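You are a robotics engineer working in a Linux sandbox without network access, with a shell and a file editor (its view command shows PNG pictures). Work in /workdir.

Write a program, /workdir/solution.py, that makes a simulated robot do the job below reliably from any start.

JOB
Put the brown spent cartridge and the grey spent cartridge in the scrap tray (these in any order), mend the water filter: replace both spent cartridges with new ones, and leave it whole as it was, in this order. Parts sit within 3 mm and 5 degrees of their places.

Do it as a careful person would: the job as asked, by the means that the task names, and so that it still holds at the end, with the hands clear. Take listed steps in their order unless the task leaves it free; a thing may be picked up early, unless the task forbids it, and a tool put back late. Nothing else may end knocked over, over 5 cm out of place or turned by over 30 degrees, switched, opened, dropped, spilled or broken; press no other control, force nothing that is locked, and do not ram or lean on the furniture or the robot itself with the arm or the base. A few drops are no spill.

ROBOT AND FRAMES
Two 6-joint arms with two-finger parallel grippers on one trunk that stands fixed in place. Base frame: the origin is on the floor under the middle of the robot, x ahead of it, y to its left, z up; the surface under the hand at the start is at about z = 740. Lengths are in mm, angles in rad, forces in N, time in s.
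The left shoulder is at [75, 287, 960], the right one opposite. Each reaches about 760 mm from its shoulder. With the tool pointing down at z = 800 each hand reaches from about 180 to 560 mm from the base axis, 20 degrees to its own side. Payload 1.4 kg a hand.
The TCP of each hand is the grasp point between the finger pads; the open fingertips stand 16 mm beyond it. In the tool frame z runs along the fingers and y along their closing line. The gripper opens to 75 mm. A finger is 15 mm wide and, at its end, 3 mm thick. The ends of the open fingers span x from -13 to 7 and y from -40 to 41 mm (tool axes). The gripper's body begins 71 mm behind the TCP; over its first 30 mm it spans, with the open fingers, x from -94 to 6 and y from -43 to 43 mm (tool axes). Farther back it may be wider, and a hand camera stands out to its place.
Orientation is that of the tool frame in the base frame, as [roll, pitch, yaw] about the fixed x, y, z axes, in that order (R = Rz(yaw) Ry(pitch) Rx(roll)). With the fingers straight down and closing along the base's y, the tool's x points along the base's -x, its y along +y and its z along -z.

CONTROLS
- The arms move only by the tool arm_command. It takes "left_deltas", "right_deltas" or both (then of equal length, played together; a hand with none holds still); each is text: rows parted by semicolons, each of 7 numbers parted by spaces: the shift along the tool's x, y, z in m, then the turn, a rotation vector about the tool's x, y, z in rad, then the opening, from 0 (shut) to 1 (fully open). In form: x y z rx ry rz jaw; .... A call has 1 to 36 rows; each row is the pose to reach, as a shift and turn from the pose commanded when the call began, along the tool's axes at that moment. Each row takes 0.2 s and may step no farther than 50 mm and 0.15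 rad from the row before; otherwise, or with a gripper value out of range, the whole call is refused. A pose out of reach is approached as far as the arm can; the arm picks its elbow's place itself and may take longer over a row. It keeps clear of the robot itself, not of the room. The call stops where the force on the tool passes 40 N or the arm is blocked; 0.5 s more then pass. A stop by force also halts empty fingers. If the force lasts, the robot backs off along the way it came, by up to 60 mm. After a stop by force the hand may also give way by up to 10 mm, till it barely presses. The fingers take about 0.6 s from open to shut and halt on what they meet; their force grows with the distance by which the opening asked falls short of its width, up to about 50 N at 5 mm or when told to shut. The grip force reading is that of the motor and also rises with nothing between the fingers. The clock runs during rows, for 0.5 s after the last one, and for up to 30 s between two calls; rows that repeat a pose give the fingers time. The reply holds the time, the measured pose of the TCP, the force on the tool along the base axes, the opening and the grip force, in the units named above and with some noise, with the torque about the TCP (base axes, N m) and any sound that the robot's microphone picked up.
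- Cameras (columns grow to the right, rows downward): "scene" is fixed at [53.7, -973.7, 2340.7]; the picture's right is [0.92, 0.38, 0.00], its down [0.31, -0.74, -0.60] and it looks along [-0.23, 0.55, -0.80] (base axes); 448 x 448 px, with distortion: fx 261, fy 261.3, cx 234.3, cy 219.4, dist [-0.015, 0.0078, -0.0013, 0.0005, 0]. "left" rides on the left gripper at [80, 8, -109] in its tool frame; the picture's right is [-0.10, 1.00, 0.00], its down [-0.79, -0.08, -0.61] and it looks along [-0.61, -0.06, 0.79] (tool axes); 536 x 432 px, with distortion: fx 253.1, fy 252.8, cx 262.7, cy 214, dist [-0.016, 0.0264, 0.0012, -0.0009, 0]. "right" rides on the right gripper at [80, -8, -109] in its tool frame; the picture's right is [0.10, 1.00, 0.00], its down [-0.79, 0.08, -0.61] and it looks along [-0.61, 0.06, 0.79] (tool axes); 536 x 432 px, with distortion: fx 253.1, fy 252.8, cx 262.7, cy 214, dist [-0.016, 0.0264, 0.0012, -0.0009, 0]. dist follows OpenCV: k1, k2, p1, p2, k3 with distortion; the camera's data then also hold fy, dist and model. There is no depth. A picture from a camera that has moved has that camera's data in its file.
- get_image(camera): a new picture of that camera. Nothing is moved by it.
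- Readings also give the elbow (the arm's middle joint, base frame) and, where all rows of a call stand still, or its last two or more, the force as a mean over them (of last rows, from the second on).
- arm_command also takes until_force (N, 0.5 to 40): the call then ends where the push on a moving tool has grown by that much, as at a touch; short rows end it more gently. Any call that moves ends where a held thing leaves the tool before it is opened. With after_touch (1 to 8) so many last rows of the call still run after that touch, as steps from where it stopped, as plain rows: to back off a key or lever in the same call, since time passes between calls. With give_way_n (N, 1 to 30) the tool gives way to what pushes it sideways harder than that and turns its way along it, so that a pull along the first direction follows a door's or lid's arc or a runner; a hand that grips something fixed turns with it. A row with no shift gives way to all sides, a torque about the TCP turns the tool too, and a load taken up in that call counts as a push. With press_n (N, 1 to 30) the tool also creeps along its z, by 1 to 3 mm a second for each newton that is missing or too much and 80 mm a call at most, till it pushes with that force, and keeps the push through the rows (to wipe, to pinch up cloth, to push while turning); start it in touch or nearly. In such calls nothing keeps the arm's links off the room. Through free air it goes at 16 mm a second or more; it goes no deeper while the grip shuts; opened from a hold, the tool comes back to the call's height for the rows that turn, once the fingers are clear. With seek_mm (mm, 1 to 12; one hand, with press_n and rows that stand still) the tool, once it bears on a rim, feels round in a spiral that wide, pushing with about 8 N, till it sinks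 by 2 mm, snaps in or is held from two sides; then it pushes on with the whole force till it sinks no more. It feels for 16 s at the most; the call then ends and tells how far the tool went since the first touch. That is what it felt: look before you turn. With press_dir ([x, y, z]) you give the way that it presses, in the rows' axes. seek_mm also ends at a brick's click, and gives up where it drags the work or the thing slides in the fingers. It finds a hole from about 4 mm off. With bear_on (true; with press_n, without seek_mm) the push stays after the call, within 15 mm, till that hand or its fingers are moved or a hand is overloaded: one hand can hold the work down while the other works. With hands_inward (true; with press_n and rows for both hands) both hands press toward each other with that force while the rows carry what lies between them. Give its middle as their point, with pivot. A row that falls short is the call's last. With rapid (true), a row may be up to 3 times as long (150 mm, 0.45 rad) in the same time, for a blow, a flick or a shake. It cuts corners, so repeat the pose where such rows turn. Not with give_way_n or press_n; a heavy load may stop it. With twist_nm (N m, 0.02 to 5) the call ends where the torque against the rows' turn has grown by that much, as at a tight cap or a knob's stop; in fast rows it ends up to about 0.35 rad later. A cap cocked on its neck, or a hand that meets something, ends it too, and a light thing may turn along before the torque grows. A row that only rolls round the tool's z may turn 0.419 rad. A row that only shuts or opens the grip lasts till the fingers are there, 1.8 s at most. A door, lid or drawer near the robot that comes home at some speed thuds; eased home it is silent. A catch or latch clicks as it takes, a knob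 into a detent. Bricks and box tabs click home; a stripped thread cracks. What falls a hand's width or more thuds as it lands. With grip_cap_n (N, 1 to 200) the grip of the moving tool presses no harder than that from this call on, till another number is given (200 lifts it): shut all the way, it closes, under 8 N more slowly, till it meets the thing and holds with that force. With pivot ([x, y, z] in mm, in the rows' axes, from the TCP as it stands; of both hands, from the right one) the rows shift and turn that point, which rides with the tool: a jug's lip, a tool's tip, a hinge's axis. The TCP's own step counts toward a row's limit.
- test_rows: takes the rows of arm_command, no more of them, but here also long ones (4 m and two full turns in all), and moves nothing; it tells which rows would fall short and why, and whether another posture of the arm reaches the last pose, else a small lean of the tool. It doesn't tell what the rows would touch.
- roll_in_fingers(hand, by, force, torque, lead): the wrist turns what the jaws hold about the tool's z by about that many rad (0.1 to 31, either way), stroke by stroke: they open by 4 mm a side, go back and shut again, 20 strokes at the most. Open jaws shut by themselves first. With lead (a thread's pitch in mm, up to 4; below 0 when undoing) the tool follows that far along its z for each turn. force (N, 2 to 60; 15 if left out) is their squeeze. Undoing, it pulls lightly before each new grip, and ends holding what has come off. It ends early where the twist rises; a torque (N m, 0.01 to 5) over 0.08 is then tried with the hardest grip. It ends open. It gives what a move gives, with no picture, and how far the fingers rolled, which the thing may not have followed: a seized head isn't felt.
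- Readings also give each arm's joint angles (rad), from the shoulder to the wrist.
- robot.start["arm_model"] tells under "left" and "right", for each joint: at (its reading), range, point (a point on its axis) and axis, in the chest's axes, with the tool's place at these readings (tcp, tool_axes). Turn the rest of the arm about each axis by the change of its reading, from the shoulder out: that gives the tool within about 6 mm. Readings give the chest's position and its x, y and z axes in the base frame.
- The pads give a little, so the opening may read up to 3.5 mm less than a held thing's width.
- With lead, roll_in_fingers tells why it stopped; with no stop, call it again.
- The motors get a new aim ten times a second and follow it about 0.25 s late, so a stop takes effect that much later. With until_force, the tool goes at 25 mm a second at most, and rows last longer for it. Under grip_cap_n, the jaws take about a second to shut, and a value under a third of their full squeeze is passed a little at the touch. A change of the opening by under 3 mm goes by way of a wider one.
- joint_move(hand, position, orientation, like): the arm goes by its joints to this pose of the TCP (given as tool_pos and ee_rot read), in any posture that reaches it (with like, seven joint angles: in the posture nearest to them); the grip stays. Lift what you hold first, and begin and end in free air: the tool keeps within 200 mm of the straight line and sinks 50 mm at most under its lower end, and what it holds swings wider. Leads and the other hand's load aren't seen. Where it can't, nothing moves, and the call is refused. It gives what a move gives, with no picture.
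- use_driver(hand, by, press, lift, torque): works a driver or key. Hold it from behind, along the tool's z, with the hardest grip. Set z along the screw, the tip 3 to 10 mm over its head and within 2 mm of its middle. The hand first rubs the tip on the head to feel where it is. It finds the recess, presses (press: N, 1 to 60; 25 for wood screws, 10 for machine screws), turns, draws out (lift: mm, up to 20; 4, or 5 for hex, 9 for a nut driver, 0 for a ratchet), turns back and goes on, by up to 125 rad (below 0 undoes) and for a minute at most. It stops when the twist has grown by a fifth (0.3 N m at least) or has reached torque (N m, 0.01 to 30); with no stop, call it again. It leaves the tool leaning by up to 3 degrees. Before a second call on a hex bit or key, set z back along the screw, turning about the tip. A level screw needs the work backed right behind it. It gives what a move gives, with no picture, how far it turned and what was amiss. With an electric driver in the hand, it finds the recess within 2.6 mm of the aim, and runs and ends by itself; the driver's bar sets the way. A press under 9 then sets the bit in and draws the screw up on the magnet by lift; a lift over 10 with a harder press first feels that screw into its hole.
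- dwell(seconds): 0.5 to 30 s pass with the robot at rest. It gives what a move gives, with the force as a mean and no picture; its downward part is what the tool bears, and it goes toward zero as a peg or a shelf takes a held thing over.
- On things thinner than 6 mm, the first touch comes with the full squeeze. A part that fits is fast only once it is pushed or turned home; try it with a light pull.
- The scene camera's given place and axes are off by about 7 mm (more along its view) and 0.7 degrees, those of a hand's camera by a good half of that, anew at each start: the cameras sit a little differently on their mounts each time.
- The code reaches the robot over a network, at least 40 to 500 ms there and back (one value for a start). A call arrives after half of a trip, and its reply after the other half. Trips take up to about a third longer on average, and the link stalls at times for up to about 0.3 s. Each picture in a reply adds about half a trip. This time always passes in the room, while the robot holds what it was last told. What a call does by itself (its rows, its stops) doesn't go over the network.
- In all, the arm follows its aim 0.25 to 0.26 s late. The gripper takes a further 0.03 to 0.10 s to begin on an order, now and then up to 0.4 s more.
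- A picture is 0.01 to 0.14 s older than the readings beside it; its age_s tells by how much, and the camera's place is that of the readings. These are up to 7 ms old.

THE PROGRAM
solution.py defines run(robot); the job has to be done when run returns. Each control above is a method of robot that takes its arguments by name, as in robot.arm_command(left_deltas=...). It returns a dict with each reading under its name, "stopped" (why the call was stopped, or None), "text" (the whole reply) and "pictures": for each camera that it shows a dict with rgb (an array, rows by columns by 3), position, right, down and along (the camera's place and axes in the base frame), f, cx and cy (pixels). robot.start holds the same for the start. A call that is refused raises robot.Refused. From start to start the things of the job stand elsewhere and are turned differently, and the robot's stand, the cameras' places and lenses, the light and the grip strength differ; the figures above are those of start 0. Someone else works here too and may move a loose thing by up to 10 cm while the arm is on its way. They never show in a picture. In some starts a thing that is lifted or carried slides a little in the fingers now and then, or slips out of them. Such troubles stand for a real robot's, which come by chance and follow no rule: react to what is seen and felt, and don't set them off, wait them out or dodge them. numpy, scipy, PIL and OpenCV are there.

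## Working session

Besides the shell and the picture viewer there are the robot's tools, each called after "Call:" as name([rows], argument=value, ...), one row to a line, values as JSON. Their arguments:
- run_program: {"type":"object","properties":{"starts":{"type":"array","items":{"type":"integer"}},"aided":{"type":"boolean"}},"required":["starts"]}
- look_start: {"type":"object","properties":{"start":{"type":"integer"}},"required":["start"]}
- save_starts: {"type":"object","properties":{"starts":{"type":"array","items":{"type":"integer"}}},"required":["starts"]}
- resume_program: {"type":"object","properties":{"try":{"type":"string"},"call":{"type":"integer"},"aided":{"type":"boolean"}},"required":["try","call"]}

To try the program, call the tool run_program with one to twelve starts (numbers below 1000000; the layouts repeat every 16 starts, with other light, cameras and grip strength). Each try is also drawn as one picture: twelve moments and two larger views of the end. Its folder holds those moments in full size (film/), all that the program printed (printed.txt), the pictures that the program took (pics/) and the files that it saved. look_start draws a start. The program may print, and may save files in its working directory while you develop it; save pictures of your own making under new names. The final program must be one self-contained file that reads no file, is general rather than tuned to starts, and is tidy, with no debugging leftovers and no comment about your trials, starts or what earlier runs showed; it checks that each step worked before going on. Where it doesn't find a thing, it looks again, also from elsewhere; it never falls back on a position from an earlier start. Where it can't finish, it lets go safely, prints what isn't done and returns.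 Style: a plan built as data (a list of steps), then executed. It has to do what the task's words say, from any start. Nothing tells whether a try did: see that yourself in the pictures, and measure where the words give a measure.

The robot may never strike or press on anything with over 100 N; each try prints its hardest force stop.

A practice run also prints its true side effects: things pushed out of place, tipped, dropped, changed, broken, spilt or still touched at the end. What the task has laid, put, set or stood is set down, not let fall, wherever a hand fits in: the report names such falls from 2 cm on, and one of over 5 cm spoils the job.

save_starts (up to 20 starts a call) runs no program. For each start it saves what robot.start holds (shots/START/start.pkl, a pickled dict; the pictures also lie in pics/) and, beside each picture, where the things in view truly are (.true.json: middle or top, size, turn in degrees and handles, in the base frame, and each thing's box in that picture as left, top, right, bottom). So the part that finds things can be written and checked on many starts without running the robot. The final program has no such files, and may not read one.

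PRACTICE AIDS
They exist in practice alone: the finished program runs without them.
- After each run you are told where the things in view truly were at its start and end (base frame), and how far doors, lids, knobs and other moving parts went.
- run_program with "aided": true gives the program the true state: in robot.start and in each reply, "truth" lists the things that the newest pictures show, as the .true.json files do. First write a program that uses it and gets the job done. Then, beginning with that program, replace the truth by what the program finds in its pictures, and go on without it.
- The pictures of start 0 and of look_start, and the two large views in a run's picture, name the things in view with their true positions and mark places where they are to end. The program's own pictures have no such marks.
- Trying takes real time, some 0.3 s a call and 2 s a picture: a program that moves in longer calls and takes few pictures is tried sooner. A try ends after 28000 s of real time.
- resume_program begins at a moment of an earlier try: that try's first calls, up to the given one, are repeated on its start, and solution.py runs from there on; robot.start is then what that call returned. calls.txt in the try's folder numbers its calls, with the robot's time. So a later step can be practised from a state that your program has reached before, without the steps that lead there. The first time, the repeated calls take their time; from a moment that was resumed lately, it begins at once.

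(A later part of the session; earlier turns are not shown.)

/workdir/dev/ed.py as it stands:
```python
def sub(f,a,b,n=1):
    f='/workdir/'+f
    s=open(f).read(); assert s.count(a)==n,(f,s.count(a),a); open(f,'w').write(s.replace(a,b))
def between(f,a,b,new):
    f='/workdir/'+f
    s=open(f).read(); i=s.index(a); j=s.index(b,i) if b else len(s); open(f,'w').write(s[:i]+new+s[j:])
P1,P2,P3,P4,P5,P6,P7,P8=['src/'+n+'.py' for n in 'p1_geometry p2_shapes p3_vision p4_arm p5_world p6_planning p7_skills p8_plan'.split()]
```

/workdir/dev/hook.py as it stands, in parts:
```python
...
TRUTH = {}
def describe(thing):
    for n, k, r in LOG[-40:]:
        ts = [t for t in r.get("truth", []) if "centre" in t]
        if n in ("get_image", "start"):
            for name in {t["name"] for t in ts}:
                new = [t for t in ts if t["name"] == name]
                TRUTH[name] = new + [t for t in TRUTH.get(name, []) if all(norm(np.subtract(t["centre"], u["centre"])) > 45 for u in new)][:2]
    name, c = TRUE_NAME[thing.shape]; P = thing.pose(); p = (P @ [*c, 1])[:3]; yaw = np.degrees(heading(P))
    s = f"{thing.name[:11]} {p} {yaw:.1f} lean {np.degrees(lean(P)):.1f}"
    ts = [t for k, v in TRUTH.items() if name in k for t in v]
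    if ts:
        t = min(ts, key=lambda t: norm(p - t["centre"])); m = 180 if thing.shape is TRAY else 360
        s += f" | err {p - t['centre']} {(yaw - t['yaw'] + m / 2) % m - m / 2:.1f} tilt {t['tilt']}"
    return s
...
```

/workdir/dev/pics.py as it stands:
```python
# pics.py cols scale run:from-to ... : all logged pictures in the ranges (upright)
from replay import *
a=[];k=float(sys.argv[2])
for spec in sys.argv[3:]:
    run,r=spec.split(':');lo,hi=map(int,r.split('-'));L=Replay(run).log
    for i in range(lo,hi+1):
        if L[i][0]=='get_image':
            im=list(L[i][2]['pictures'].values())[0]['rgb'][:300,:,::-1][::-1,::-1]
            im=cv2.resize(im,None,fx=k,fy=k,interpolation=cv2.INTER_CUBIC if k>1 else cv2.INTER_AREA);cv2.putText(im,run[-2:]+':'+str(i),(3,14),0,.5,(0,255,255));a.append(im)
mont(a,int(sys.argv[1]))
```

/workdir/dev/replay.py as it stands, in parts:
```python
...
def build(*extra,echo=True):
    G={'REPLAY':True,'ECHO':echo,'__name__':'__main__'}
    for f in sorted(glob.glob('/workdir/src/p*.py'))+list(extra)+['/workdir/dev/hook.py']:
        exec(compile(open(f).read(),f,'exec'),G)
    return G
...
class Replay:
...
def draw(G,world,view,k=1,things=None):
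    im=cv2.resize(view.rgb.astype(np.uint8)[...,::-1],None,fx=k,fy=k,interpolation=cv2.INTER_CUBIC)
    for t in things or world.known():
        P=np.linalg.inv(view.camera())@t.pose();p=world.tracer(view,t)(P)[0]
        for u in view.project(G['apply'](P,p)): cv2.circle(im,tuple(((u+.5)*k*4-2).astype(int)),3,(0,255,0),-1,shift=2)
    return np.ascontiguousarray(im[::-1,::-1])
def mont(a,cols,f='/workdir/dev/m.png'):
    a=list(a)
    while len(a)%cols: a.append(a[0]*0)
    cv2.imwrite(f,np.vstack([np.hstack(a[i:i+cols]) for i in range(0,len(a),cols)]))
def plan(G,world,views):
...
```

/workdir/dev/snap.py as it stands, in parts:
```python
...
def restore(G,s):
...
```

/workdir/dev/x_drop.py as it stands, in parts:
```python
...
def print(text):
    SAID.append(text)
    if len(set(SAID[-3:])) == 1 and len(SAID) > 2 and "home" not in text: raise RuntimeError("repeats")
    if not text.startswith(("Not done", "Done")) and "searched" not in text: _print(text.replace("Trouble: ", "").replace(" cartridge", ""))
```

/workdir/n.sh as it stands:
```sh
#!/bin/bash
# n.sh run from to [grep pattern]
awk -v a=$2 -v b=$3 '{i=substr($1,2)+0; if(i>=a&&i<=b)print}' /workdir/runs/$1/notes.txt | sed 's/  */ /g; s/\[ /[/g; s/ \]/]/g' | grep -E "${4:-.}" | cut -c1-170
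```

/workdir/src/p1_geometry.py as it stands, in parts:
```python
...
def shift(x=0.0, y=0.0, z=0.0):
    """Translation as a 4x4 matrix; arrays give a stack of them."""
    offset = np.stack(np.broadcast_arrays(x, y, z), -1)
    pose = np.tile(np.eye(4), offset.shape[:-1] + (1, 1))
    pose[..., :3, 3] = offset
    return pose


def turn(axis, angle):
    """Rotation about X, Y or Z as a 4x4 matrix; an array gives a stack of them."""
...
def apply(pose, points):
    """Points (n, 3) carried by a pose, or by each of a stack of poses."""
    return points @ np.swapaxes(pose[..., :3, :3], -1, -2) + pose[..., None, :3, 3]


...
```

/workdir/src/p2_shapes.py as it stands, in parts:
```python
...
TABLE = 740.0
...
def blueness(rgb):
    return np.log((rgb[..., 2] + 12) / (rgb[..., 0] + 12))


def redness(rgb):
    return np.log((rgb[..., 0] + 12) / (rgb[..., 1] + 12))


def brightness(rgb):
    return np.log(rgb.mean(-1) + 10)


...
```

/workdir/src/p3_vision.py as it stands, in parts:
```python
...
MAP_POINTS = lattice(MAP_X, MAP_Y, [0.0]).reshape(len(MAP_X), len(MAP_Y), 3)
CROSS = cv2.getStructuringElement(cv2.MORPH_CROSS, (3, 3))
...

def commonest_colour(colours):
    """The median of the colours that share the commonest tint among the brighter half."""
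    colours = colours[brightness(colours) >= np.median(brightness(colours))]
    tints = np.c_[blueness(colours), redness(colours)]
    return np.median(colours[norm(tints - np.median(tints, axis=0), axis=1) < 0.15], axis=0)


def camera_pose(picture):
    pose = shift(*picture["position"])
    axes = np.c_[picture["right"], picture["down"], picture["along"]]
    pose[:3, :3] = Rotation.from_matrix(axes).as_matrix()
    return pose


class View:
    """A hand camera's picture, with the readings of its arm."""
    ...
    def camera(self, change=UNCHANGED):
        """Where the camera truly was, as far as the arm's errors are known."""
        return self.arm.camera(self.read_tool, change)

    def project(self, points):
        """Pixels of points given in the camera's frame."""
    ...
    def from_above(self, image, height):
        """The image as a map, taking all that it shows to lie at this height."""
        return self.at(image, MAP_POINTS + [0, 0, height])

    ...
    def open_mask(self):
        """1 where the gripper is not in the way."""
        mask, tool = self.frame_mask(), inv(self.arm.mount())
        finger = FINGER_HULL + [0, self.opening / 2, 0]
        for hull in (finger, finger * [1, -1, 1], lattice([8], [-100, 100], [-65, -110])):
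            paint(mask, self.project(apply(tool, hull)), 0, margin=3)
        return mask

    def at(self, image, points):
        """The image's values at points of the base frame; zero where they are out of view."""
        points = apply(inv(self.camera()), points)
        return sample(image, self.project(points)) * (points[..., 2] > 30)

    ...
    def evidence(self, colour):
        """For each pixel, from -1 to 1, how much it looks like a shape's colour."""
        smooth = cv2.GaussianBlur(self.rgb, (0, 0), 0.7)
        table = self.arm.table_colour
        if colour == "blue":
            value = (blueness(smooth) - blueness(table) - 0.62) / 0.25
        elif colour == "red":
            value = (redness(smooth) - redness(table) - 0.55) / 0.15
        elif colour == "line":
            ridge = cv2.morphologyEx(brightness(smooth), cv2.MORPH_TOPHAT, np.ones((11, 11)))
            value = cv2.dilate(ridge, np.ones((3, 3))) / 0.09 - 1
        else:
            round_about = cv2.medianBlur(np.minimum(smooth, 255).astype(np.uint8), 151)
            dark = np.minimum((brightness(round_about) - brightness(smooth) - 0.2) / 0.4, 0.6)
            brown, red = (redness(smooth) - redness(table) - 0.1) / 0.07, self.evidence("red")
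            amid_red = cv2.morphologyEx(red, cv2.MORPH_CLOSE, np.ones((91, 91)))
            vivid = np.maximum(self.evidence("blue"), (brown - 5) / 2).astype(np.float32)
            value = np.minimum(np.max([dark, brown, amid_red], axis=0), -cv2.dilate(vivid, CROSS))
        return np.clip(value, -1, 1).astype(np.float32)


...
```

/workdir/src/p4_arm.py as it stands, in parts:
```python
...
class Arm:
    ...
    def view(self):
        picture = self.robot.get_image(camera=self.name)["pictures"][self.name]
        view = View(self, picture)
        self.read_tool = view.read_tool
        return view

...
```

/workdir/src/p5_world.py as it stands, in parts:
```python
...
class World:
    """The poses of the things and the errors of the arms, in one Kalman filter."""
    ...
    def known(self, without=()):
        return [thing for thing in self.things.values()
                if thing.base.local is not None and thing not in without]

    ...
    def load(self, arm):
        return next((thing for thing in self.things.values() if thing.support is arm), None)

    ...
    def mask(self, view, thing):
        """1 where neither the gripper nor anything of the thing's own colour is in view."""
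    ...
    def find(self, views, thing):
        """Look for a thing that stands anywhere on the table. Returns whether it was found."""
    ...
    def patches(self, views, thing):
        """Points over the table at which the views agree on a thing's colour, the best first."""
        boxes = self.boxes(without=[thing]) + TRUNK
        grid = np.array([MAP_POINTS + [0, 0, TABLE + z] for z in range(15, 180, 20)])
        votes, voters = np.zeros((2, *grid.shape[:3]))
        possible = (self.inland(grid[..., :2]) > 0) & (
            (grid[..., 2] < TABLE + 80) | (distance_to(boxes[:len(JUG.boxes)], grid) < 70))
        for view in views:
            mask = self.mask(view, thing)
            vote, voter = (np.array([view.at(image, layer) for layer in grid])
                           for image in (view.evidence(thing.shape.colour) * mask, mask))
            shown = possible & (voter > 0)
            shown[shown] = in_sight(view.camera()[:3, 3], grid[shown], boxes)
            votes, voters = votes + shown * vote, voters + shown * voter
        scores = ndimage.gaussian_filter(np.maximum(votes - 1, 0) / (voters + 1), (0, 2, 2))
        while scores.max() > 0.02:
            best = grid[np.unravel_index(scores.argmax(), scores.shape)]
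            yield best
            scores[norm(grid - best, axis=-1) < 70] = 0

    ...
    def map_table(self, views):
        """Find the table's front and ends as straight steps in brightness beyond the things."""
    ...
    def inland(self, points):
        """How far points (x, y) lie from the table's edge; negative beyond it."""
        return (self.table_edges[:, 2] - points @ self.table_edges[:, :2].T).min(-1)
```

Call:
run_program(starts=[8,9,10,11,12], aided=true)

```text
start 8: the program ran to its end; ended at 365 s after 162 calls; force stops 0; side effects: none; picture: runs/035_start8/film.png
truly, at the start (base frame, mm): scrap tray top [308.0, 294.0, 744.0], turned -45.0 degrees; filter jug middle [453.0, -97.0, 811.0], turned -38.0 degrees; new cartridge middle [546.0, 48.0, 783.0], turned 69.0 degrees; new cartridge middle [678.0, 44.0, 783.0], turned 130.0 degrees; jug lid middle [433.0, -82.0, 894.0], turned -38.0 degrees; scrap tray middle [308.0, 294.0, 755.0], turned -45.0 degrees
truly, at the end (base frame, mm): spent cartridge middle [406.0, -65.0, 828.0], turned -38.0 degrees; scrap tray top [308.0, 294.0, 744.0], turned -45.0 degrees; spent cartridge middle [477.0, -120.0, 828.0], turned -38.0 degrees; filter jug middle [453.0, -97.0, 811.0], turned -38.0 degrees; new cartridge middle [566.0, 50.0, 783.0], turned 80.0 degrees; new cartridge middle [678.0, 44.0, 783.0], turned 130.0 degrees; jug lid middle [427.0, 125.0, 758.0], turned -61.0 degrees; scrap tray middle [308.0, 294.0, 755.0], turned -45.0 degrees
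practice drop
RuntimeError: repeats

start 9: the program ran to its end; ended at 1154 s after 553 calls; force stops 0; side effects: scrap tray was pushed out of place; picture: runs/035_start9/film.png
truly, at the start (base frame, mm): spent cartridge middle [448.0, -120.0, 828.0], turned -59.0 degrees; scrap tray top [378.0, 223.0, 744.0], turned -45.0 degrees; filter jug middle [480.0, -168.0, 811.0], turned -59.0 degrees; new cartridge middle [527.0, 53.0, 783.0], turned 146.0 degrees; new cartridge middle [600.0, -67.0, 783.0], turned 137.0 degrees; jug lid middle [467.0, -146.0, 894.0], turned -59.0 degrees; scrap tray middle [378.0, 223.0, 755.0], turned -45.0 degrees
truly, at the end (base frame, mm): spent cartridge middle [535.0, -60.0, 770.0], turned 166.0 degrees; scrap tray top [485.0, 75.0, 744.0], turned -103.0 degrees; spent cartridge middle [372.0, -41.0, 769.0], turned 123.0 degrees; filter jug middle [483.0, -173.0, 811.0], turned -58.0 degrees; new cartridge middle [451.0, -126.0, 828.0], turned -58.0 degrees; new cartridge middle [169.0, 207.0, 770.0], turned 1.0 degrees; jug lid middle [288.0, 379.0, 758.0], turned -134.0 degrees
practice drop
practice drop
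the rear spent is nowhere to be seen
practice drop
practice drop
the second new is nowhere to be seen
the left arm fell short of its aim
the second new is nowhere to be seen
the second new is nowhere to be seen
RuntimeError: repeats

start 10: the program ran to its end; ended at 719 s after 432 calls; force stops 0; side effects: none; picture: runs/035_start10/film.png
truly, at the start (base frame, mm): spent cartridge middle [483.0, 79.0, 828.0], turned -144.0 degrees; scrap tray top [718.0, 117.0, 744.0], turned -135.0 degrees; spent cartridge middle [411.0, 26.0, 828.0], turned -144.0 degrees; filter jug middle [439.0, 43.0, 811.0], turned -144.0 degrees; new cartridge middle [598.0, -13.0, 783.0], turned 108.0 degrees; new cartridge middle [360.0, -339.0, 783.0], turned -77.0 degrees; jug lid middle [459.0, 58.0, 894.0], turned -144.0 degrees
truly, at the end (base frame, mm): spent cartridge middle [704.0, 179.0, 787.0], turned -120.0 degrees; scrap tray top [718.0, 117.0, 744.0], turned -135.0 degrees; spent cartridge middle [677.0, 103.0, 787.0], turned -45.0 degrees; filter jug middle [439.0, 43.0, 811.0], turned -144.0 degrees; new cartridge middle [483.0, 79.0, 828.0], turned -144.0 degrees; new cartridge middle [414.0, -335.0, 766.0], turned -1.0 degrees; jug lid middle [340.0, -183.0, 758.0], turned 179.0 degrees
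practice drop
practice drop
practice drop
practice drop
the second new is nowhere to be seen
the second new is nowhere to be seen
the right arm fell short of its aim
the second new is nowhere to be seen
the second new is nowhere to be seen
RuntimeError: repeats

start 11: the program ran to its end; ended at 343 s after 168 calls; force stops 0; side effects: none; picture: runs/035_start11/film.png
truly, at the start (base frame, mm): scrap tray top [308.0, 364.0, 744.0], turned -45.0 degrees; spent cartridge middle [423.0, -20.0, 828.0], turned -52.0 degrees; filter jug middle [405.0, 8.0, 811.0], turned -52.0 degrees; new cartridge middle [649.0, -81.0, 783.0], turned -72.0 degrees; new cartridge middle [583.0, 86.0, 783.0], turned -109.0 degrees; jug lid middle [390.0, 27.0, 894.0], turned -52.0 degrees; scrap tray middle [308.0, 364.0, 755.0], turned -45.0 degrees
truly, at the end (base frame, mm): spent cartridge middle [364.0, 376.0, 787.0], turned -90.0 degrees; scrap tray top [308.0, 364.0, 744.0], turned -45.0 degrees; spent cartridge middle [382.0, 10.0, 866.0], turned 34.0 degrees; filter jug middle [405.0, 8.0, 811.0], turned -52.0 degrees; new cartridge middle [649.0, -81.0, 783.0], turned -72.0 degrees; new cartridge middle [583.0, 86.0, 783.0], turned -109.0 degrees; jug lid middle [228.0, 604.0, 758.0], turned 47.0 degrees; scrap tray middle [308.0, 364.0, 755.0], turned -45.0 degrees
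practice drop
practice drop
no hand can take the rear spent there
no hand can take the rear spent there
RuntimeError: repeats

start 12: the program ran to its end; ended at 925 s after 409 calls; force stops 0; side effects: none; picture: runs/035_start12/film.png
truly, at the start (base frame, mm): spent cartridge middle [440.0, -181.0, 828.0], turned -89.0 degrees; scrap tray top [575.0, 240.0, 744.0], turned -90.0 degrees; spent cartridge middle [441.0, -271.0, 828.0], turned -89.0 degrees; filter jug middle [443.0, -237.0, 811.0], turned -89.0 degrees; new cartridge middle [627.0, 77.0, 783.0], turned 176.0 degrees; new cartridge middle [542.0, -34.0, 783.0], turned -89.0 degrees; jug lid middle [443.0, -213.0, 894.0], turned -89.0 degrees; scrap tray middle [575.0, 240.0, 755.0], turned -90.0 degrees
truly, at the end (base frame, mm): spent cartridge middle [624.0, 204.0, 787.0], turned -61.0 degrees; scrap tray top [575.0, 240.0, 744.0], turned -90.0 degrees; spent cartridge middle [526.0, 209.0, 787.0], turned 150.0 degrees; filter jug middle [443.0, -237.0, 811.0], turned -89.0 degrees; new cartridge middle [455.0, -273.0, 871.0], turned -89.0 degrees; jug lid middle [512.0, -494.0, 758.0], turned -171.0 degrees
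practice drop
practice drop
practice drop
practice drop
RuntimeError: repeats
```

```bash
cd /workdir && cat > s.sh <<'E'
#!/bin/bash
/workdir/n.sh $1 ${2:-0} ${3:-9999} "DROP|MAKEOUT [TF]|TROUBLE|PICK|PLACE|HEARD" | grep -v "searched\|practice" | sed 's/ cartridge//; s/MAKEOUT /M/; s/ t=.*//; s/ STOPPED None//; s/ lean 0$//; s/ \[0. 0. 135.\]//; s/HEARD //; s/PICK/^/; s/PLACE/v/; s/ left / L /; s/ right / R /; s/tilt /t/; s/head /h/' | cut -c1-64 | tr '\n' ';'; echo
E
chmod +x s.sh; for s in 8 9 10 11 12; do echo == $s; ./s.sh 035_start$s $((s==8?0:s==9?150:s==11?100:230)); done; cd dev; (python3 snap.py 035_start8 035_start9 & python3 snap.py 035_start10 035_start11 035_start12; wait)
```

```text
== 8
[27] ^ R lid w18 t10 h180;[35] pop;[36] v R lid None [350. 100. 740.];[37] DROP [390.9 0.5 969.2];[73] MTrue;[116] MTrue;[161] MTrue;
== 9
[154] v L front spent tray [-35. -52. 4.];[165] ^ R rear spent w12 t30 h-0;[175] v R rear spent tray [-35. 52. 4.];[176] DROP [476.4 -160. 997.8];[211] MFalse;[219] MFalse;[228] MFalse;[237] MFalse;[237] TROUBLE the rear spent is nowhere to be seen;[267] MTrue;[269] ^ L rear spent w12 t40 h180;[280] v L rear spent tray [-35. 52. 4.];[295] ^ L first new w12 t10 h-0;[307] v L first new None [300. 0. 740.];[308] DROP [306.6 1. 870.1];[342] MTrue;[344] ^ L first new w52 t50 h133;[353] v L first new None [325. 0. 740.];[364] ^ L first new w12 t40 h180;[378] v L first new jug [-32.5 0. 45.];[394] ^ L second new w12 t50 h-0;[411] v L second new None [250. 50. 740.];[412] DROP [344.1 42.1 881.8];[437] TROUBLE the second new is nowhere to be seen;[463] TROUBLE the L arm fell short of its aim;[498] TROUBLE the second new is nowhere to be seen;[520] TROUBLE the second new is nowhere to be seen;[552] MFalse;[552] TROUBLE the second new is nowhere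 to be seen;
== 10
[231] ^ L first new w32 t50 h-90;[240] v L first new jug [-32.5 0. 45.];[264] ^ R second new w12 t20 h-0;[274] v R second new jug [57.5 0. 45.];[275] DROP [432.4 -245.8 927.6];[276] thud;[302] TROUBLE the second new is nowhere to be seen;[324] TROUBLE the second new is nowhere to be seen;[353] TROUBLE the R arm fell short of its aim;[387] TROUBLE the second new is nowhere to be seen;[409] TROUBLE the second new is nowhere to be seen;[431] TROUBLE the second new is nowhere to be seen;
== 11
[106] v L front spent tray [-35. -52. 4.];[116] ^ L rear spent w12 t30 h180;[126] v L rear spent tray [-35. 52. 4.];[127] DROP [416.4 42.6 1002.7];[161] MTrue;[163] TROUBLE no hand can take the rear spent there;[165] TROUBLE no hand can take the rear spent there;[167] TROUBLE no hand can take the rear spent there;
== 12
[239] v L first new None [375. 50. 740.];[247] ^ R first new w12 t20 h180;[258] v R first new jug [-32.5 0. 45.];[276] ^ R second new w32 t30 h-90;[286] v R second new jug [57.5 0. 45.];[287] DROP [438.3 -283. 985.4];[322] MTrue;[364] MTrue;[408] MTrue;
```

```bash
cd /workdir && ./n.sh 035_start8 73 86 "lid" | cut -c1-125; ./n.sh 035_start12 322 334 "second" | cut -c1-125;  ./n.sh 035_start9 437 466 | cut -c1-125 | head; python3 - <<'E'
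import pickle
for run,a,b in (('035_start9',460,468),('035_start10',350,356)):
    L=pickle.load(open(f'/workdir/runs/{run}/log.pkl','rb'))
    for i in range(a,b):
        n,k,r=L[i]
        if n=='arm_command':
            s=list(k)[0][:-7];print(i,s,list(k.values())[0].count(';')+1,r[s+'_tool_pos'],r[s+'_joint angles'],r['text'].split('\n')[-1][:200] if 'reach' in r['text'] else '')
E
```

```text
[73] see l 127/206 d341 x1 o0 lid [432.2 107.7 777.] 116.7 lean 0.9 | err [5.2 -17.3 19.] 177.7 tilt 180
[73] see l 181/264 d311 x3 o0 lid [431.2 108. 777.8] 116.7 lean 0.5 | err [4.2 -17. 19.8] 177.7 tilt 180
[73] see l 140/222 d347 x2 o0 lid [432. 107.2 777.4] 116.7 lean 0.6 | err [5. -17.8 19.4] 177.7 tilt 180
[73] see r 93/154 d393 x6 o0 lid [431.4 108.8 777.3] 116.7 lean 1.0 | err [4.4 -16.2 19.3] 177.7 tilt 180
[73] TROUBLE the lid had to be searched for
[73] LOCATE lid
[75] see r 121/204 d315 x31 o0 lid [431.4 110.1 775.5] 116.7 lean 2.1 | err [4.4 -14.9 17.5] 177.7 tilt 180
[77] see r 153/263 d305 x5 o0 lid [432.2 110.6 776.5] 116.8 lean 1.9 | err [5.2 -14.4 18.5] 177.8 tilt 180
[80] see l 105/181 d517 x0 o0 lid [432.2 110.4 776.1] 116.9 lean 1.9 | err [5.2 -14.6 18.1] 177.9 tilt 180
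[82] RELOCATED lid [432.5 110.3 776.2] -63.1 lean 1.9 | err [5.5 -14.7 18.2] -2.1 tilt 180
[82] see l 134/196 d317 x2 o0 lid [431. 112.4 776.2] -63.2 lean 1.9 | err [4. -12.6 18.2] -2.2 tilt 180
[84] see l NO lid [431.2 111.9 776.2] -63.2 lean 1.9 | err [4.2 -13.1 18.2] -2.2 tilt 180
[86] RELOCATED lid [432.5 107.4 776.2] 116.6 lean 1.9 | err [5.5 -17.6 18.2] 177.6 tilt 180
[86] see l 151/241 d312 x3 o0 lid [432. 106.7 776.2] 116.6 lean 1.7 | err [5. -18.3 18.2] 177.6 tilt 180
[86] SEARCH lid
[322] see r 53/61 d297 x0 o0 second new [462.4 -284.3 866.9] 88.0 lean 31.3 | err [7.4 -11.3 -4.1] 177.0 tilt 32
[322] see r 31/54 d306 x0 o0 second new [462. -284.3 867.2] 87.9 lean 31.5 | err [7. -11.3 -3.8] 176.9 tilt 32
[322] see r 55/64 d318 x1 o0 second new [462.3 -284.3 867.7] 88.0 lean 31.3 | err [7.3 -11.3 -3.3] 177.0 tilt 32
[322] see r 47/51 d386 x1 o0 second new [462.5 -284.1 867.3] 87.9 lean 31.2 | err [7.5 -11.1 -3.7] 176.9 tilt 32
[322] TROUBLE the second new cartridge had to be searched for
[322] LOCATE second new cartridge
[324] see r 61/69 d272 x0 o0 second new [463. -284.4 868.4] 87.9 lean 31.1 | err [8. -11.4 -2.6] 176.9 tilt 32
[326] see r 60/71 d268 x1 o0 second new [462.8 -284.5 868.6] 87.9 lean 31.3 | err [7.8 -11.5 -2.4] 176.9 tilt 32
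[328] see r 34/50 d406 x0 o0 second new [462.9 -284.4 868.6] 87.9 lean 31.3 | err [7.9 -11.4 -2.4] 176.9 tilt 32
[330] see r 35/54 d298 x0 o0 second new [463. -284.3 868.9] 87.9 lean 31.3 | err [8. -11.3 -2.1] 176.9 tilt 32
[333] see l NO second new [463. -284.4 868.9] 87.9 lean 31.3 | err [8. -11.4 -2.1] 176.9 tilt 32
[437] TROUBLE the second new cartridge is nowhere to be seen
[437] LOCATE second new cartridge
[437] SEARCH second new cartridge
[463] TROUBLE the left arm fell short of its aim
[463] LOCATE second new cartridge
[465] see l 197/249 d403 x5 o1 lid [298.3 378.3 758.4] -135.7 lean 0.5 | err [10.3 -0.7 0.4] -1.7 tilt 0
[465] see l NO tray [382.3 217. 754.7] 133.9 lean 0.4 | err [-102.7 142. -0.3] 56.9 tilt 0
[465] see l NO front spent [440.3 227.3 787.] -106.7 lean 0.4 | err [17.3 -4.7 -10.] 1.3 tilt 11
[465] see l NO second new [180. 217. 778.] 0.0 lean 0.0 | err [11. 9. 8.] -2.0 tilt 85
460 right 13 [232.5, -473.2, 1077.8] [-0.773, -0.284, 0.0, 1.691, 1.278, 1.58, -0.045] 
461 left 14 [193.8, 214.3, 934.4] [0.564, -0.143, 0.0, 2.166, 1.23, 1.587, 0.077] 
463 left 7 [113.3, 242.3, 969.2] [1.021, -0.881, 0.0, 2.351, 1.445, 1.84, 0.747] chest axes: [[1.0, 0.0, 0.0], [0.0, 1.0, 0.0], [0.0, 0.0, 1.0]]
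464 left 6 [170.4, 229.4, 952.4] [0.55, -0.391, 0.0, 2.244, 1.278, 1.613, 0.222] 
466 left 14 [178.8, 246.7, 952.3] [0.59, -0.504, 0.0, 2.295, 1.351, 1.459, -1.187] 
351 right 11 [372.3, -325.5, 895.0] [0.052, 0.03, 0.0, 2.162, 0.634, 2.026, 0.909] 
353 right 10 [260.8, -356.6, 948.4] [-0.325, -0.679, 0.0, 2.471, 0.738, 1.477, -0.115] chest axes: [[1.0, 0.0, 0.0], [0.0, 1.0, 0.0], [0.0, 0.0, 1.0]]
354 right 10 [413.0, -367.4, 889.6] [-0.183, 0.45, 0.0, 1.62, 0.97, 1.566, -0.063] 
```

```bash
cd /workdir && cat > dev/moves.py <<'E'
# moves.py run name : when did a thing truly move
import pickle,sys
L=pickle.load(open(f'/workdir/runs/{sys.argv[1]}/log.pkl','rb'));last=None
for i,(n,k,r) in enumerate(L):
    for t in r.get('truth',[]):
        if n in('get_image','start') and sys.argv[2] in t['name'] and 'centre' in t:
            s=(t['centre'],t['yaw'],t['tilt'])
            if s!=last: print(i,'(prev seen',globals().get('j'),')',s)
            last=s;j=i
E
python3 dev/moves.py 035_start9 tray; python3 - <<'E'
import pickle
for run,i in (('035_start9',463),('035_start10',353)):
    L=pickle.load(open(f'/workdir/runs/{run}/log.pkl','rb'))
    print([l for l in L[i][2]['text'].split('\n') if 'reach' in l])
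E
./s.sh 035_start9 0 160
```

```text
0 (prev seen None ) ([378.0, 223.0, 755.0], -45.0, 0)
353 (prev seen 349 ) ([366.0, 220.0, 775.0], -50.0, 11)
355 (prev seen 353 ) ([444.0, 7.0, 825.0], -142.0, 84)
364 (prev seen 355 ) ([447.0, -2.0, 815.0], -144.0, 90)
367 (prev seen 364 ) ([451.0, -2.0, 815.0], -101.0, 90)
370 (prev seen 367 ) ([454.0, -4.0, 815.0], 97.0, 90)
378 (prev seen 370 ) ([458.0, -8.0, 815.0], -122.0, 90)
380 (prev seen 378 ) ([508.0, -7.0, 815.0], -107.0, 90)
397 (prev seen 394 ) ([509.0, -7.0, 815.0], -101.0, 90)
399 (prev seen 397 ) ([509.0, 0.0, 816.0], -99.0, 85)
401 (prev seen 399 ) ([481.0, 75.0, 755.0], -103.0, 0)
420 (prev seen 411 ) ([485.0, 75.0, 755.0], -103.0, 0)
["left hand out of reach, approached as far as the arm can: row 5 (row 5: the arm would meet the robot's body; short by 4.0 mm and 0.035 rad)"]
["right hand out of reach, approached as far as the arm can: row 8 (row 8: the arm would meet the robot's body; short by 7.0 mm and 0.07 rad)"]
[71] ^ R lid w18 t10 h-0;[80] pop;[81] v R lid None [300. 50. 740.];[82] DROP [301.1 76.7 852.7];[118] MTrue;[120] ^ L lid w18 t0 h-0;[131] v L lid None [300. 375. 740.];[141] ^ L front spent w12 t40 h180;[154] v L front spent tray [-35. -52. 4.];
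```

```bash
cd /workdir && ./n.sh 035_start9 344 355 "best|glide|tray|first|PICK" | cut -c1-135; ./n.sh 035_start9 0 71 "find|TROUBLE|LOCATE" | tr '\n' ';'; cd dev; python3 pics.py 3 0.8 035_start9:344-355 035_start11:163-165
```

```text
[344] see l 119/149 d300 x2 o1 tray [381.9 217.5 754.9] 134.0 lean 0.4 | err [3.9 -5.5 -0.1] -1.0 tilt 0
[344] see l 76/97 d274 x1 o1 first new c [303.5 119.3 769.1] 31.8 lean 85.1 | err [3.5 -3.7 0.1] -0.2 tilt 85
[344] best_hold inf None 1
[344] best_hold 79.2 left 1150
[344] best_hold 119.2 left 426
[344] PICK left first new cartridge w52 tilt 50 head 133 t=761.0
[347] see l NO tray [381.9 217.6 754.9] 134.0 lean 0.4 | err [3.9 -5.4 -0.1] -1.0 tilt 0
[347] see l 111/137 d197 x3 o1 first new c [303.4 119.2 769.5] 31.8 lean 85.1 | err [3.4 -3.8 0.5] -0.2 tilt 85
[348] glide l [312.1 112.1 793.3] miss [0.9 -0.7 1.5] [-0.3 0. 0.2] F [0.9 -0.6 1.2] w 75.1
[349] see l NO tray [381.9 217.6 754.9] 134.0 lean 0.4 | err [3.9 -5.4 -0.1] -1.0 tilt 0
[349] see l 98/118 d185 x3 o1 first new c [303.3 119. 769.7] 31.7 lean 85.0 | err [3.3 -4. 0.7] -0.3 tilt 85
[350] glide l [312.1 111.9 769.6] miss [0.5 -0.5 2.] [-0.1 0.2 0.1] F [-0.9 -1. 0.9] w 75.1
[352] glide l [314.3 111.5 822.3] miss [-11.8 6.9 -12.6] [1.1 3.3 -0.1] F [0.3 0.4 -5.5] w 51.2
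[353] see l NO tray [381.8 217.6 754.8] 134.0 lean 0.4 | err [15.8 -2.4 -20.2] 4.0 tilt 11
[353] see l 84/84 d178 x2 o1 first new c [292.8 121.8 812.4] 24.9 lean 80.5 | err [4.8 -4.2 1.4] 3.9 tilt 80
[353] PLACE left first new cartridge None [325. 0. 740.] lean 0
[355] see l NO tray [381.8 217.6 754.8] 134.0 lean 0.4 | err [15.8 -2.4 -20.2] 4.0 tilt 11
[355] see l 88/88 d178 x0 o1 first new c [319.2 10.1 824.] -87.2 lean 1.8 | err [2.2 -4.9 6.] 5.8 tilt 0
[25] find lid False;[25] find tray True;[25] find sheet True;[25] find first new cartridge True;[25] find second new cartridge True;[47] find lid False;[69] find lid True;[69] LOCATE lid;
```

View /workdir/dev/m.png

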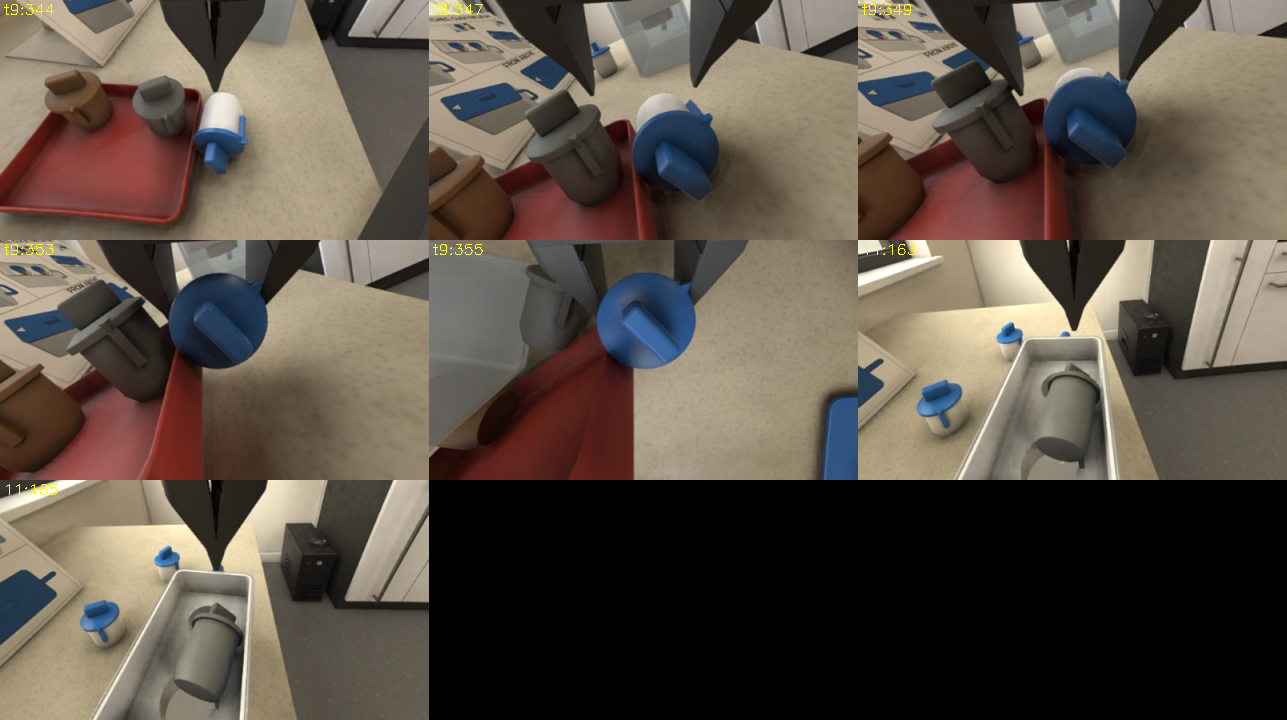

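```bash
cd /workdir && ./n.sh 035_start9 25 25 "lid" | head -12 | cut -c1-125; cd dev; python3 - <<'E'
from snap import *
G=build(echo=False);out=[]
for f,c in (('patches_035_start10_302',[414,-335,766]),('patches_035_start9_437',[169,207,770])):
    w,vs,th,tr=restore(G,pickle.load(open(f'cases/{f}.pkl','rb')));print(w.table_edges,w.inland(np.array(c[:2])))
    for ev in (0,1):
        for v in vs:
            im=v.rgb.clip(0,255).astype(np.uint8)[...,::-1]
            if ev: im=np.dstack([127+127*v.evidence(th.shape.colour)*w.mask(v,th)]*3).astype(np.uint8)
            u=v.project((np.linalg.inv(v.camera())@[*c,1])[:3])
            out.append(cv2.getRectSubPix(np.ascontiguousarray(im),(110,110),tuple(u.astype(float)))[::-1,::-1])
L=Replay('035_start9').log
for i in range(26):
    if L[i][0]=='get_image':
        p=list(L[i][2]['pictures'].values())[0];v=G['View'](w.arms[0],p);u=v.project((np.linalg.inv(G['camera_pose'](p))@[467,-146,894,1])[:3])
        out.append(cv2.resize(cv2.getRectSubPix(np.ascontiguousarray(p['rgb'][...,::-1]),(260,260),tuple(u.astype(float))),(110,110),interpolation=cv2.INTER_AREA)[::-1,::-1])
mont(out,10)
E
```

```text
[25] find lid False
[[  -0.7    0.7 -130.8]
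 [   0.7    0.7  927.5]
 [  -0.7   -0.7  281.6]
 [   0.7   -0.7  691.7]] 160.3063038968071
[[  -0.7   -0.7 -132.1]
 [  -0.7    0.7  239.9]
 [   0.7   -0.7  839.4]
 [   0.8    0.6  626.6]] 133.48702821706104
```

View /workdir/dev/m.png

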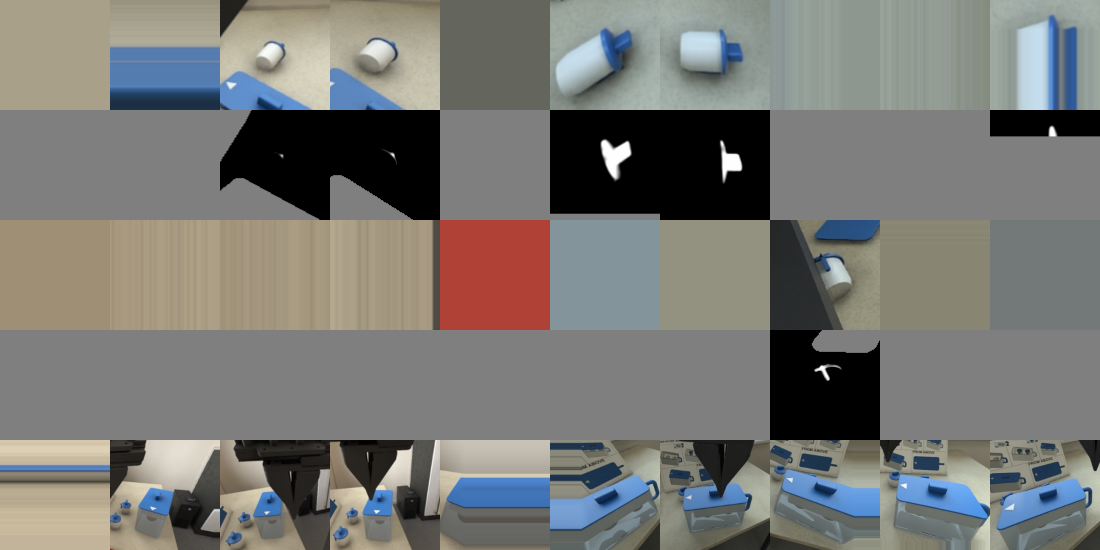

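```bash
cd /workdir/dev; cat > t_col.py <<'E'
from replay import *
import io,contextlib
for run in sys.argv[1:]:
    G=build(echo=False);globals().update({k:v for k,v in G.items() if not k.startswith('__') and k!='run'});L=Replay(run).log
    w=World(Replay(run));tr={}
    for n,k,r in L[:26]:
        for t in r.get('truth',[]):
            if 'centre' in t: tr[t['name']+str(t['centre'])]=t
    s=''
    for arm in w.arms:
        vs=[View(arm,r['pictures'][arm.name]) for n,k,r in L[1:30] if n=='get_image' and k['camera']==arm.name][:5]
        for v in vs: v.opening=0
        middle=(np.abs(MAP_POINTS[..., :2] - [500, 0]) < [180, 250]).all(-1)
        tc=commonest_colour(np.hstack([[v.from_above(c,TABLE)[middle&(v.from_above(v.open_mask(),TABLE)>.99)] for c in cv2.split(v.rgb)] for v in vs]).T)
        res={}
        for t in tr.values():
            off={'jug lid':[[-50,0,-5],[60,0,-5]],'filter jug':[[0,-58,-20],[0,58,-20]],'new cartridge':[[0,0,20]]}.get(t['name'])
            if off:
                p=apply(shift(*t['centre'])@turn(Z,np.radians(t['yaw'])),np.array(off,float))
                for v in vs:
                    q=p[[norm(p-v.camera()[:3,3],axis=1).argmin()]] if 'filter' in t['name'] else p
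                    b=blueness(v.rgb)-blueness(tc)
                    if 'new' in t['name']: b=cv2.dilate(cv2.blur(b,(9,9)),np.ones((31,31)))
                    res.setdefault(t['name'][:3],[]).extend(v.at(b,q[None])[v.at(v.open_mask(),q[None])>.99])
        s+=f" | {tc.round().astype(int)} "+' '.join(f"{k} {np.percentile(x,20):.2f}-{np.percentile(x,80):.2f}" for k,x in sorted(res.items()) if len(x))
    print(run[9:],s)
E
python3 t_col.py 035_start8 035_start9 035_start10 035_start11 035_start12 034_start17 034_start18 031_start19 031_start20 034_start21 034_start22 031_start23
```

```text
8  | [157 143 116] fil 0.19-1.18 jug 0.07-1.14 new 0.20-1.25 | [168 150 124] fil 0.14-0.18 jug 0.71-0.89 new 1.12-1.19
9  | [166 154 131] fil 0.13-0.77 jug 0.12-1.02 new 0.98-1.14 | [124 158 195] fil -0.35--0.29 jug 0.21-0.31 new 0.60-0.77
10  | [173 168 148] fil 0.15-0.20 jug 0.73-0.80 new 1.05-1.34 | [150 160 150] fil 0.19-1.26 jug 0.98-1.17 new 1.25-1.33
11  | [173 158 125] fil 0.08-1.24 jug 1.22-1.34 new 1.31-1.33 | [195 194 171] fil 0.17-0.20 jug 0.57-0.63 new 1.00-1.29
12  | [166 167 156] fil 0.32-0.90 jug -0.01-0.04 new 0.56-1.08 | [176 178 168] fil 0.19-0.20 jug 0.43-0.91 new 1.18-1.28
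17  | [193 176 149] fil 0.20-0.21 jug 1.11-1.18 new 1.15-1.22 | [181 167 139] fil -0.02-1.12 jug 0.40-1.37 new 1.29-1.33
18  | [144 143 127] fil -0.03-1.18 jug 1.23-1.27 new 1.14-1.40 | [176 167 149] fil 0.16-0.20 jug 0.71-0.80 new 0.86-1.11
19  | [154 147 127] fil 0.01-1.21 jug 0.87-1.35 new 1.26-1.31 | [114 118 124] fil -0.02--0.00 jug 0.30-0.39 new 0.83-1.21
20  | [164 156 132] fil -0.02-0.24 jug 1.14-1.25 new 1.17-1.29 | [216 200 172] fil 0.15-0.16 jug 0.77-1.03 new 1.13-1.25
21  | [181 168 136] fil -0.00-0.51 jug 0.96-1.30 new 1.15-1.30 | [204 188 155] fil 0.17-0.24 jug 0.52-0.75 new 0.78-1.22
22  | [172 170 152] fil -0.00-0.00 jug 1.02-1.14 new 1.08-1.23 | [179 177 160] fil 0.02-0.20 jug 0.83-1.11 new 0.84-1.08
23  | [158 152 132] fil -0.00-0.08 jug 1.13-1.18 new 1.23-1.27 | [164 156 143] fil 0.20-0.22 jug 0.85-1.05 new 1.17-1.23
```

```bash
cd /workdir/dev; python3 - <<'E'
from ed import *
between(P3,'def commonest_colour','def camera_pose','''def table_colour(colours):
    """The table's colour among those seen on it: the warm end of all that isn't vivid or dark."""
    plain = (redness(colours) < 0.3) & (blueness(colours) < 0.3)
    colours = colours[plain & (brightness(colours) > np.percentile(brightness(colours), 20))]
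    order = np.argsort(blueness(colours))
    return np.median(colours[order[len(order) // 8:len(order) // 2]], axis=0)


''')
sub(P7,'commonest_colour(','table_colour(')
sub('dev/t_col.py','commonest_colour(','table_colour(')
sub(P3,'blueness(table) - 0.62) / 0.25','blueness(table) - 0.54) / 0.2')
sub(P5,'''            vote, voter = (np.array([view.at(image, layer) for layer in grid])
                           for image in (view.evidence(thing.shape.colour) * mask, mask))
''','''            colour = cv2.dilate(view.evidence(thing.shape.colour) * mask, CROSS, iterations=3)
            vote, voter = (np.array([view.at(image, layer) for layer in grid])
                           for image in (np.maximum(colour, -0.3), mask))
''')
sub(P5,'np.maximum(votes - 1, 0) / (voters + 1)','np.maximum(votes - 0.7, 0) / (voters + 1)')
E
python3 t_col.py 035_start9 031_start19; cat > t_find.py <<'E'
from replay import *
import time,io,contextlib
def one(run,echo=False):
    G=build(echo=echo);L=Replay(run).log;w=G['Worker'](G['Proxy'](Replay(run))).world;vs=[];M=G['MAP_POINTS']
    G['LOG'].extend(L[1:26]);middle=(np.abs(M[..., :2] - [500, 0]) < [180, 250]).all(-1)
    for arm in w.arms:
        arm.opening=0;a=[G['View'](arm,r['pictures'][arm.name]) for n,k,r in L[1:30] if n=='get_image' and k['camera']==arm.name][:5];vs+=a
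        arm.table_colour=G['table_colour'](np.hstack([[v.from_above(c,740)[middle&(v.from_above(v.open_mask(),740)>.99)] for c in cv2.split(v.rgb)] for v in a]).T)
    miss=[t.name for t in [w.lid,w.tray,w.sheet,*w.cartridges[2:]] if not w.find(vs,t)]
    if not miss: w.map_table(vs)
    def err(t):
        d=G['describe'](t)
        if 'err' not in d: return '?'
        v=d.split('| err')[-1].split('tilt')[0].replace('[',' ').replace(']',' ').split();return '%.0f'%np.hypot(float(v[0]),float(v[1]))+('/%.0f'%float(v[3]) if 'new' not in t.name else '')
    print(run,miss or '',' '.join(err(t) for t in w.known() if 'spent' not in t.name and t.name!='jug'),'NO',sum('NO' in n for n in G['NOTES']),'R',sum('RELOC' in n for n in G['NOTES']),flush=True)
    return G,w,vs
if __name__=='__main__':
    if len(sys.argv)==2:
        G,W,vs=one(sys.argv[1],True);mont([cv2.resize(draw(G,W,v)[130:],(500,282)) for v in vs]+[cv2.resize(plan(G,W,vs),(500,282))],3)
    else:
        for r in sys.argv[1:]: one(r)
E
python3 t_find.py $(cd ../runs; ls -d 011_*) > /tmp/a.txt & python3 t_find.py 035_start8 035_start9 035_start10 035_start11 035_start12 034_start17 034_start18 031_start19 031_start20 034_start21 034_start22 031_start23; wait; cat /tmp/a.txt
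```

```text
9  | [161 148 126] fil 0.14-0.77 jug 0.12-1.02 new 0.99-1.15 | [145 145 130] fil 0.17-0.23 jug 0.73-0.83 new 1.12-1.29
19  | [148 141 120] fil 0.02-1.22 jug 0.88-1.37 new 1.28-1.33 | [134 128 113] fil 0.21-0.23 jug 0.53-0.62 new 1.06-1.44
035_start8  14/-2 14/-2 28/-1 27 20 NO 4 R 2
035_start9  5/-1 5/-0 ? 11 12 NO 8 R 1
035_start10  9/2 ? ? 11 6 NO 6 R 1
035_start11  19/-2 15/-2 28/-1 28 25 NO 4 R 0
035_start12  11/-2 24/-2 ? 28 22 NO 3 R 1
034_start17  4/0 ? 6/-1 7 6 NO 4 R 2
034_start18  2/-0 3/-0 ? 7 10 NO 7 R 1
031_start19  6/-1 6/-1 ? 11 11 NO 4 R 0
031_start20  14/1 22/1 24/2 19 20 NO 4 R 0
034_start21  8/-1 10/-1 19/-1 16 15 NO 5 R 0
034_start22  24/-1 21/-1 ? 24 25 NO 4 R 2
031_start23  15/2 16/2 ? 16 18 NO 5 R 0
011_start16  9/-1 9/-1 14/-0 13 12 NO 5 R 0
011_start17  4/0 ? 6/-1 7 6 NO 4 R 2
011_start18  3/-0 3/-0 ? 8 10 NO 7 R 1
011_start19  6/-1 6/-1 ? 11 11 NO 4 R 0
011_start20  14/1 23/1 24/2 19 20 NO 4 R 0
011_start21  8/-1 9/-1 18/-1 16 15 NO 6 R 0
011_start22  24/-0 21/-1 ? 24 25 NO 4 R 3
011_start26  8/2 ? ? 13 6 NO 6 R 0
011_start27  18/-2 14/-2 26/-1 26 24 NO 4 R 0
011_start28  12/-2 24/-2 ? 28 23 NO 3 R 4
011_start30  10/1 16/1 17/1 11 15 NO 0 R 0
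011_start31  8/0 13/0 14/1 10 12 NO 4 R 1
```

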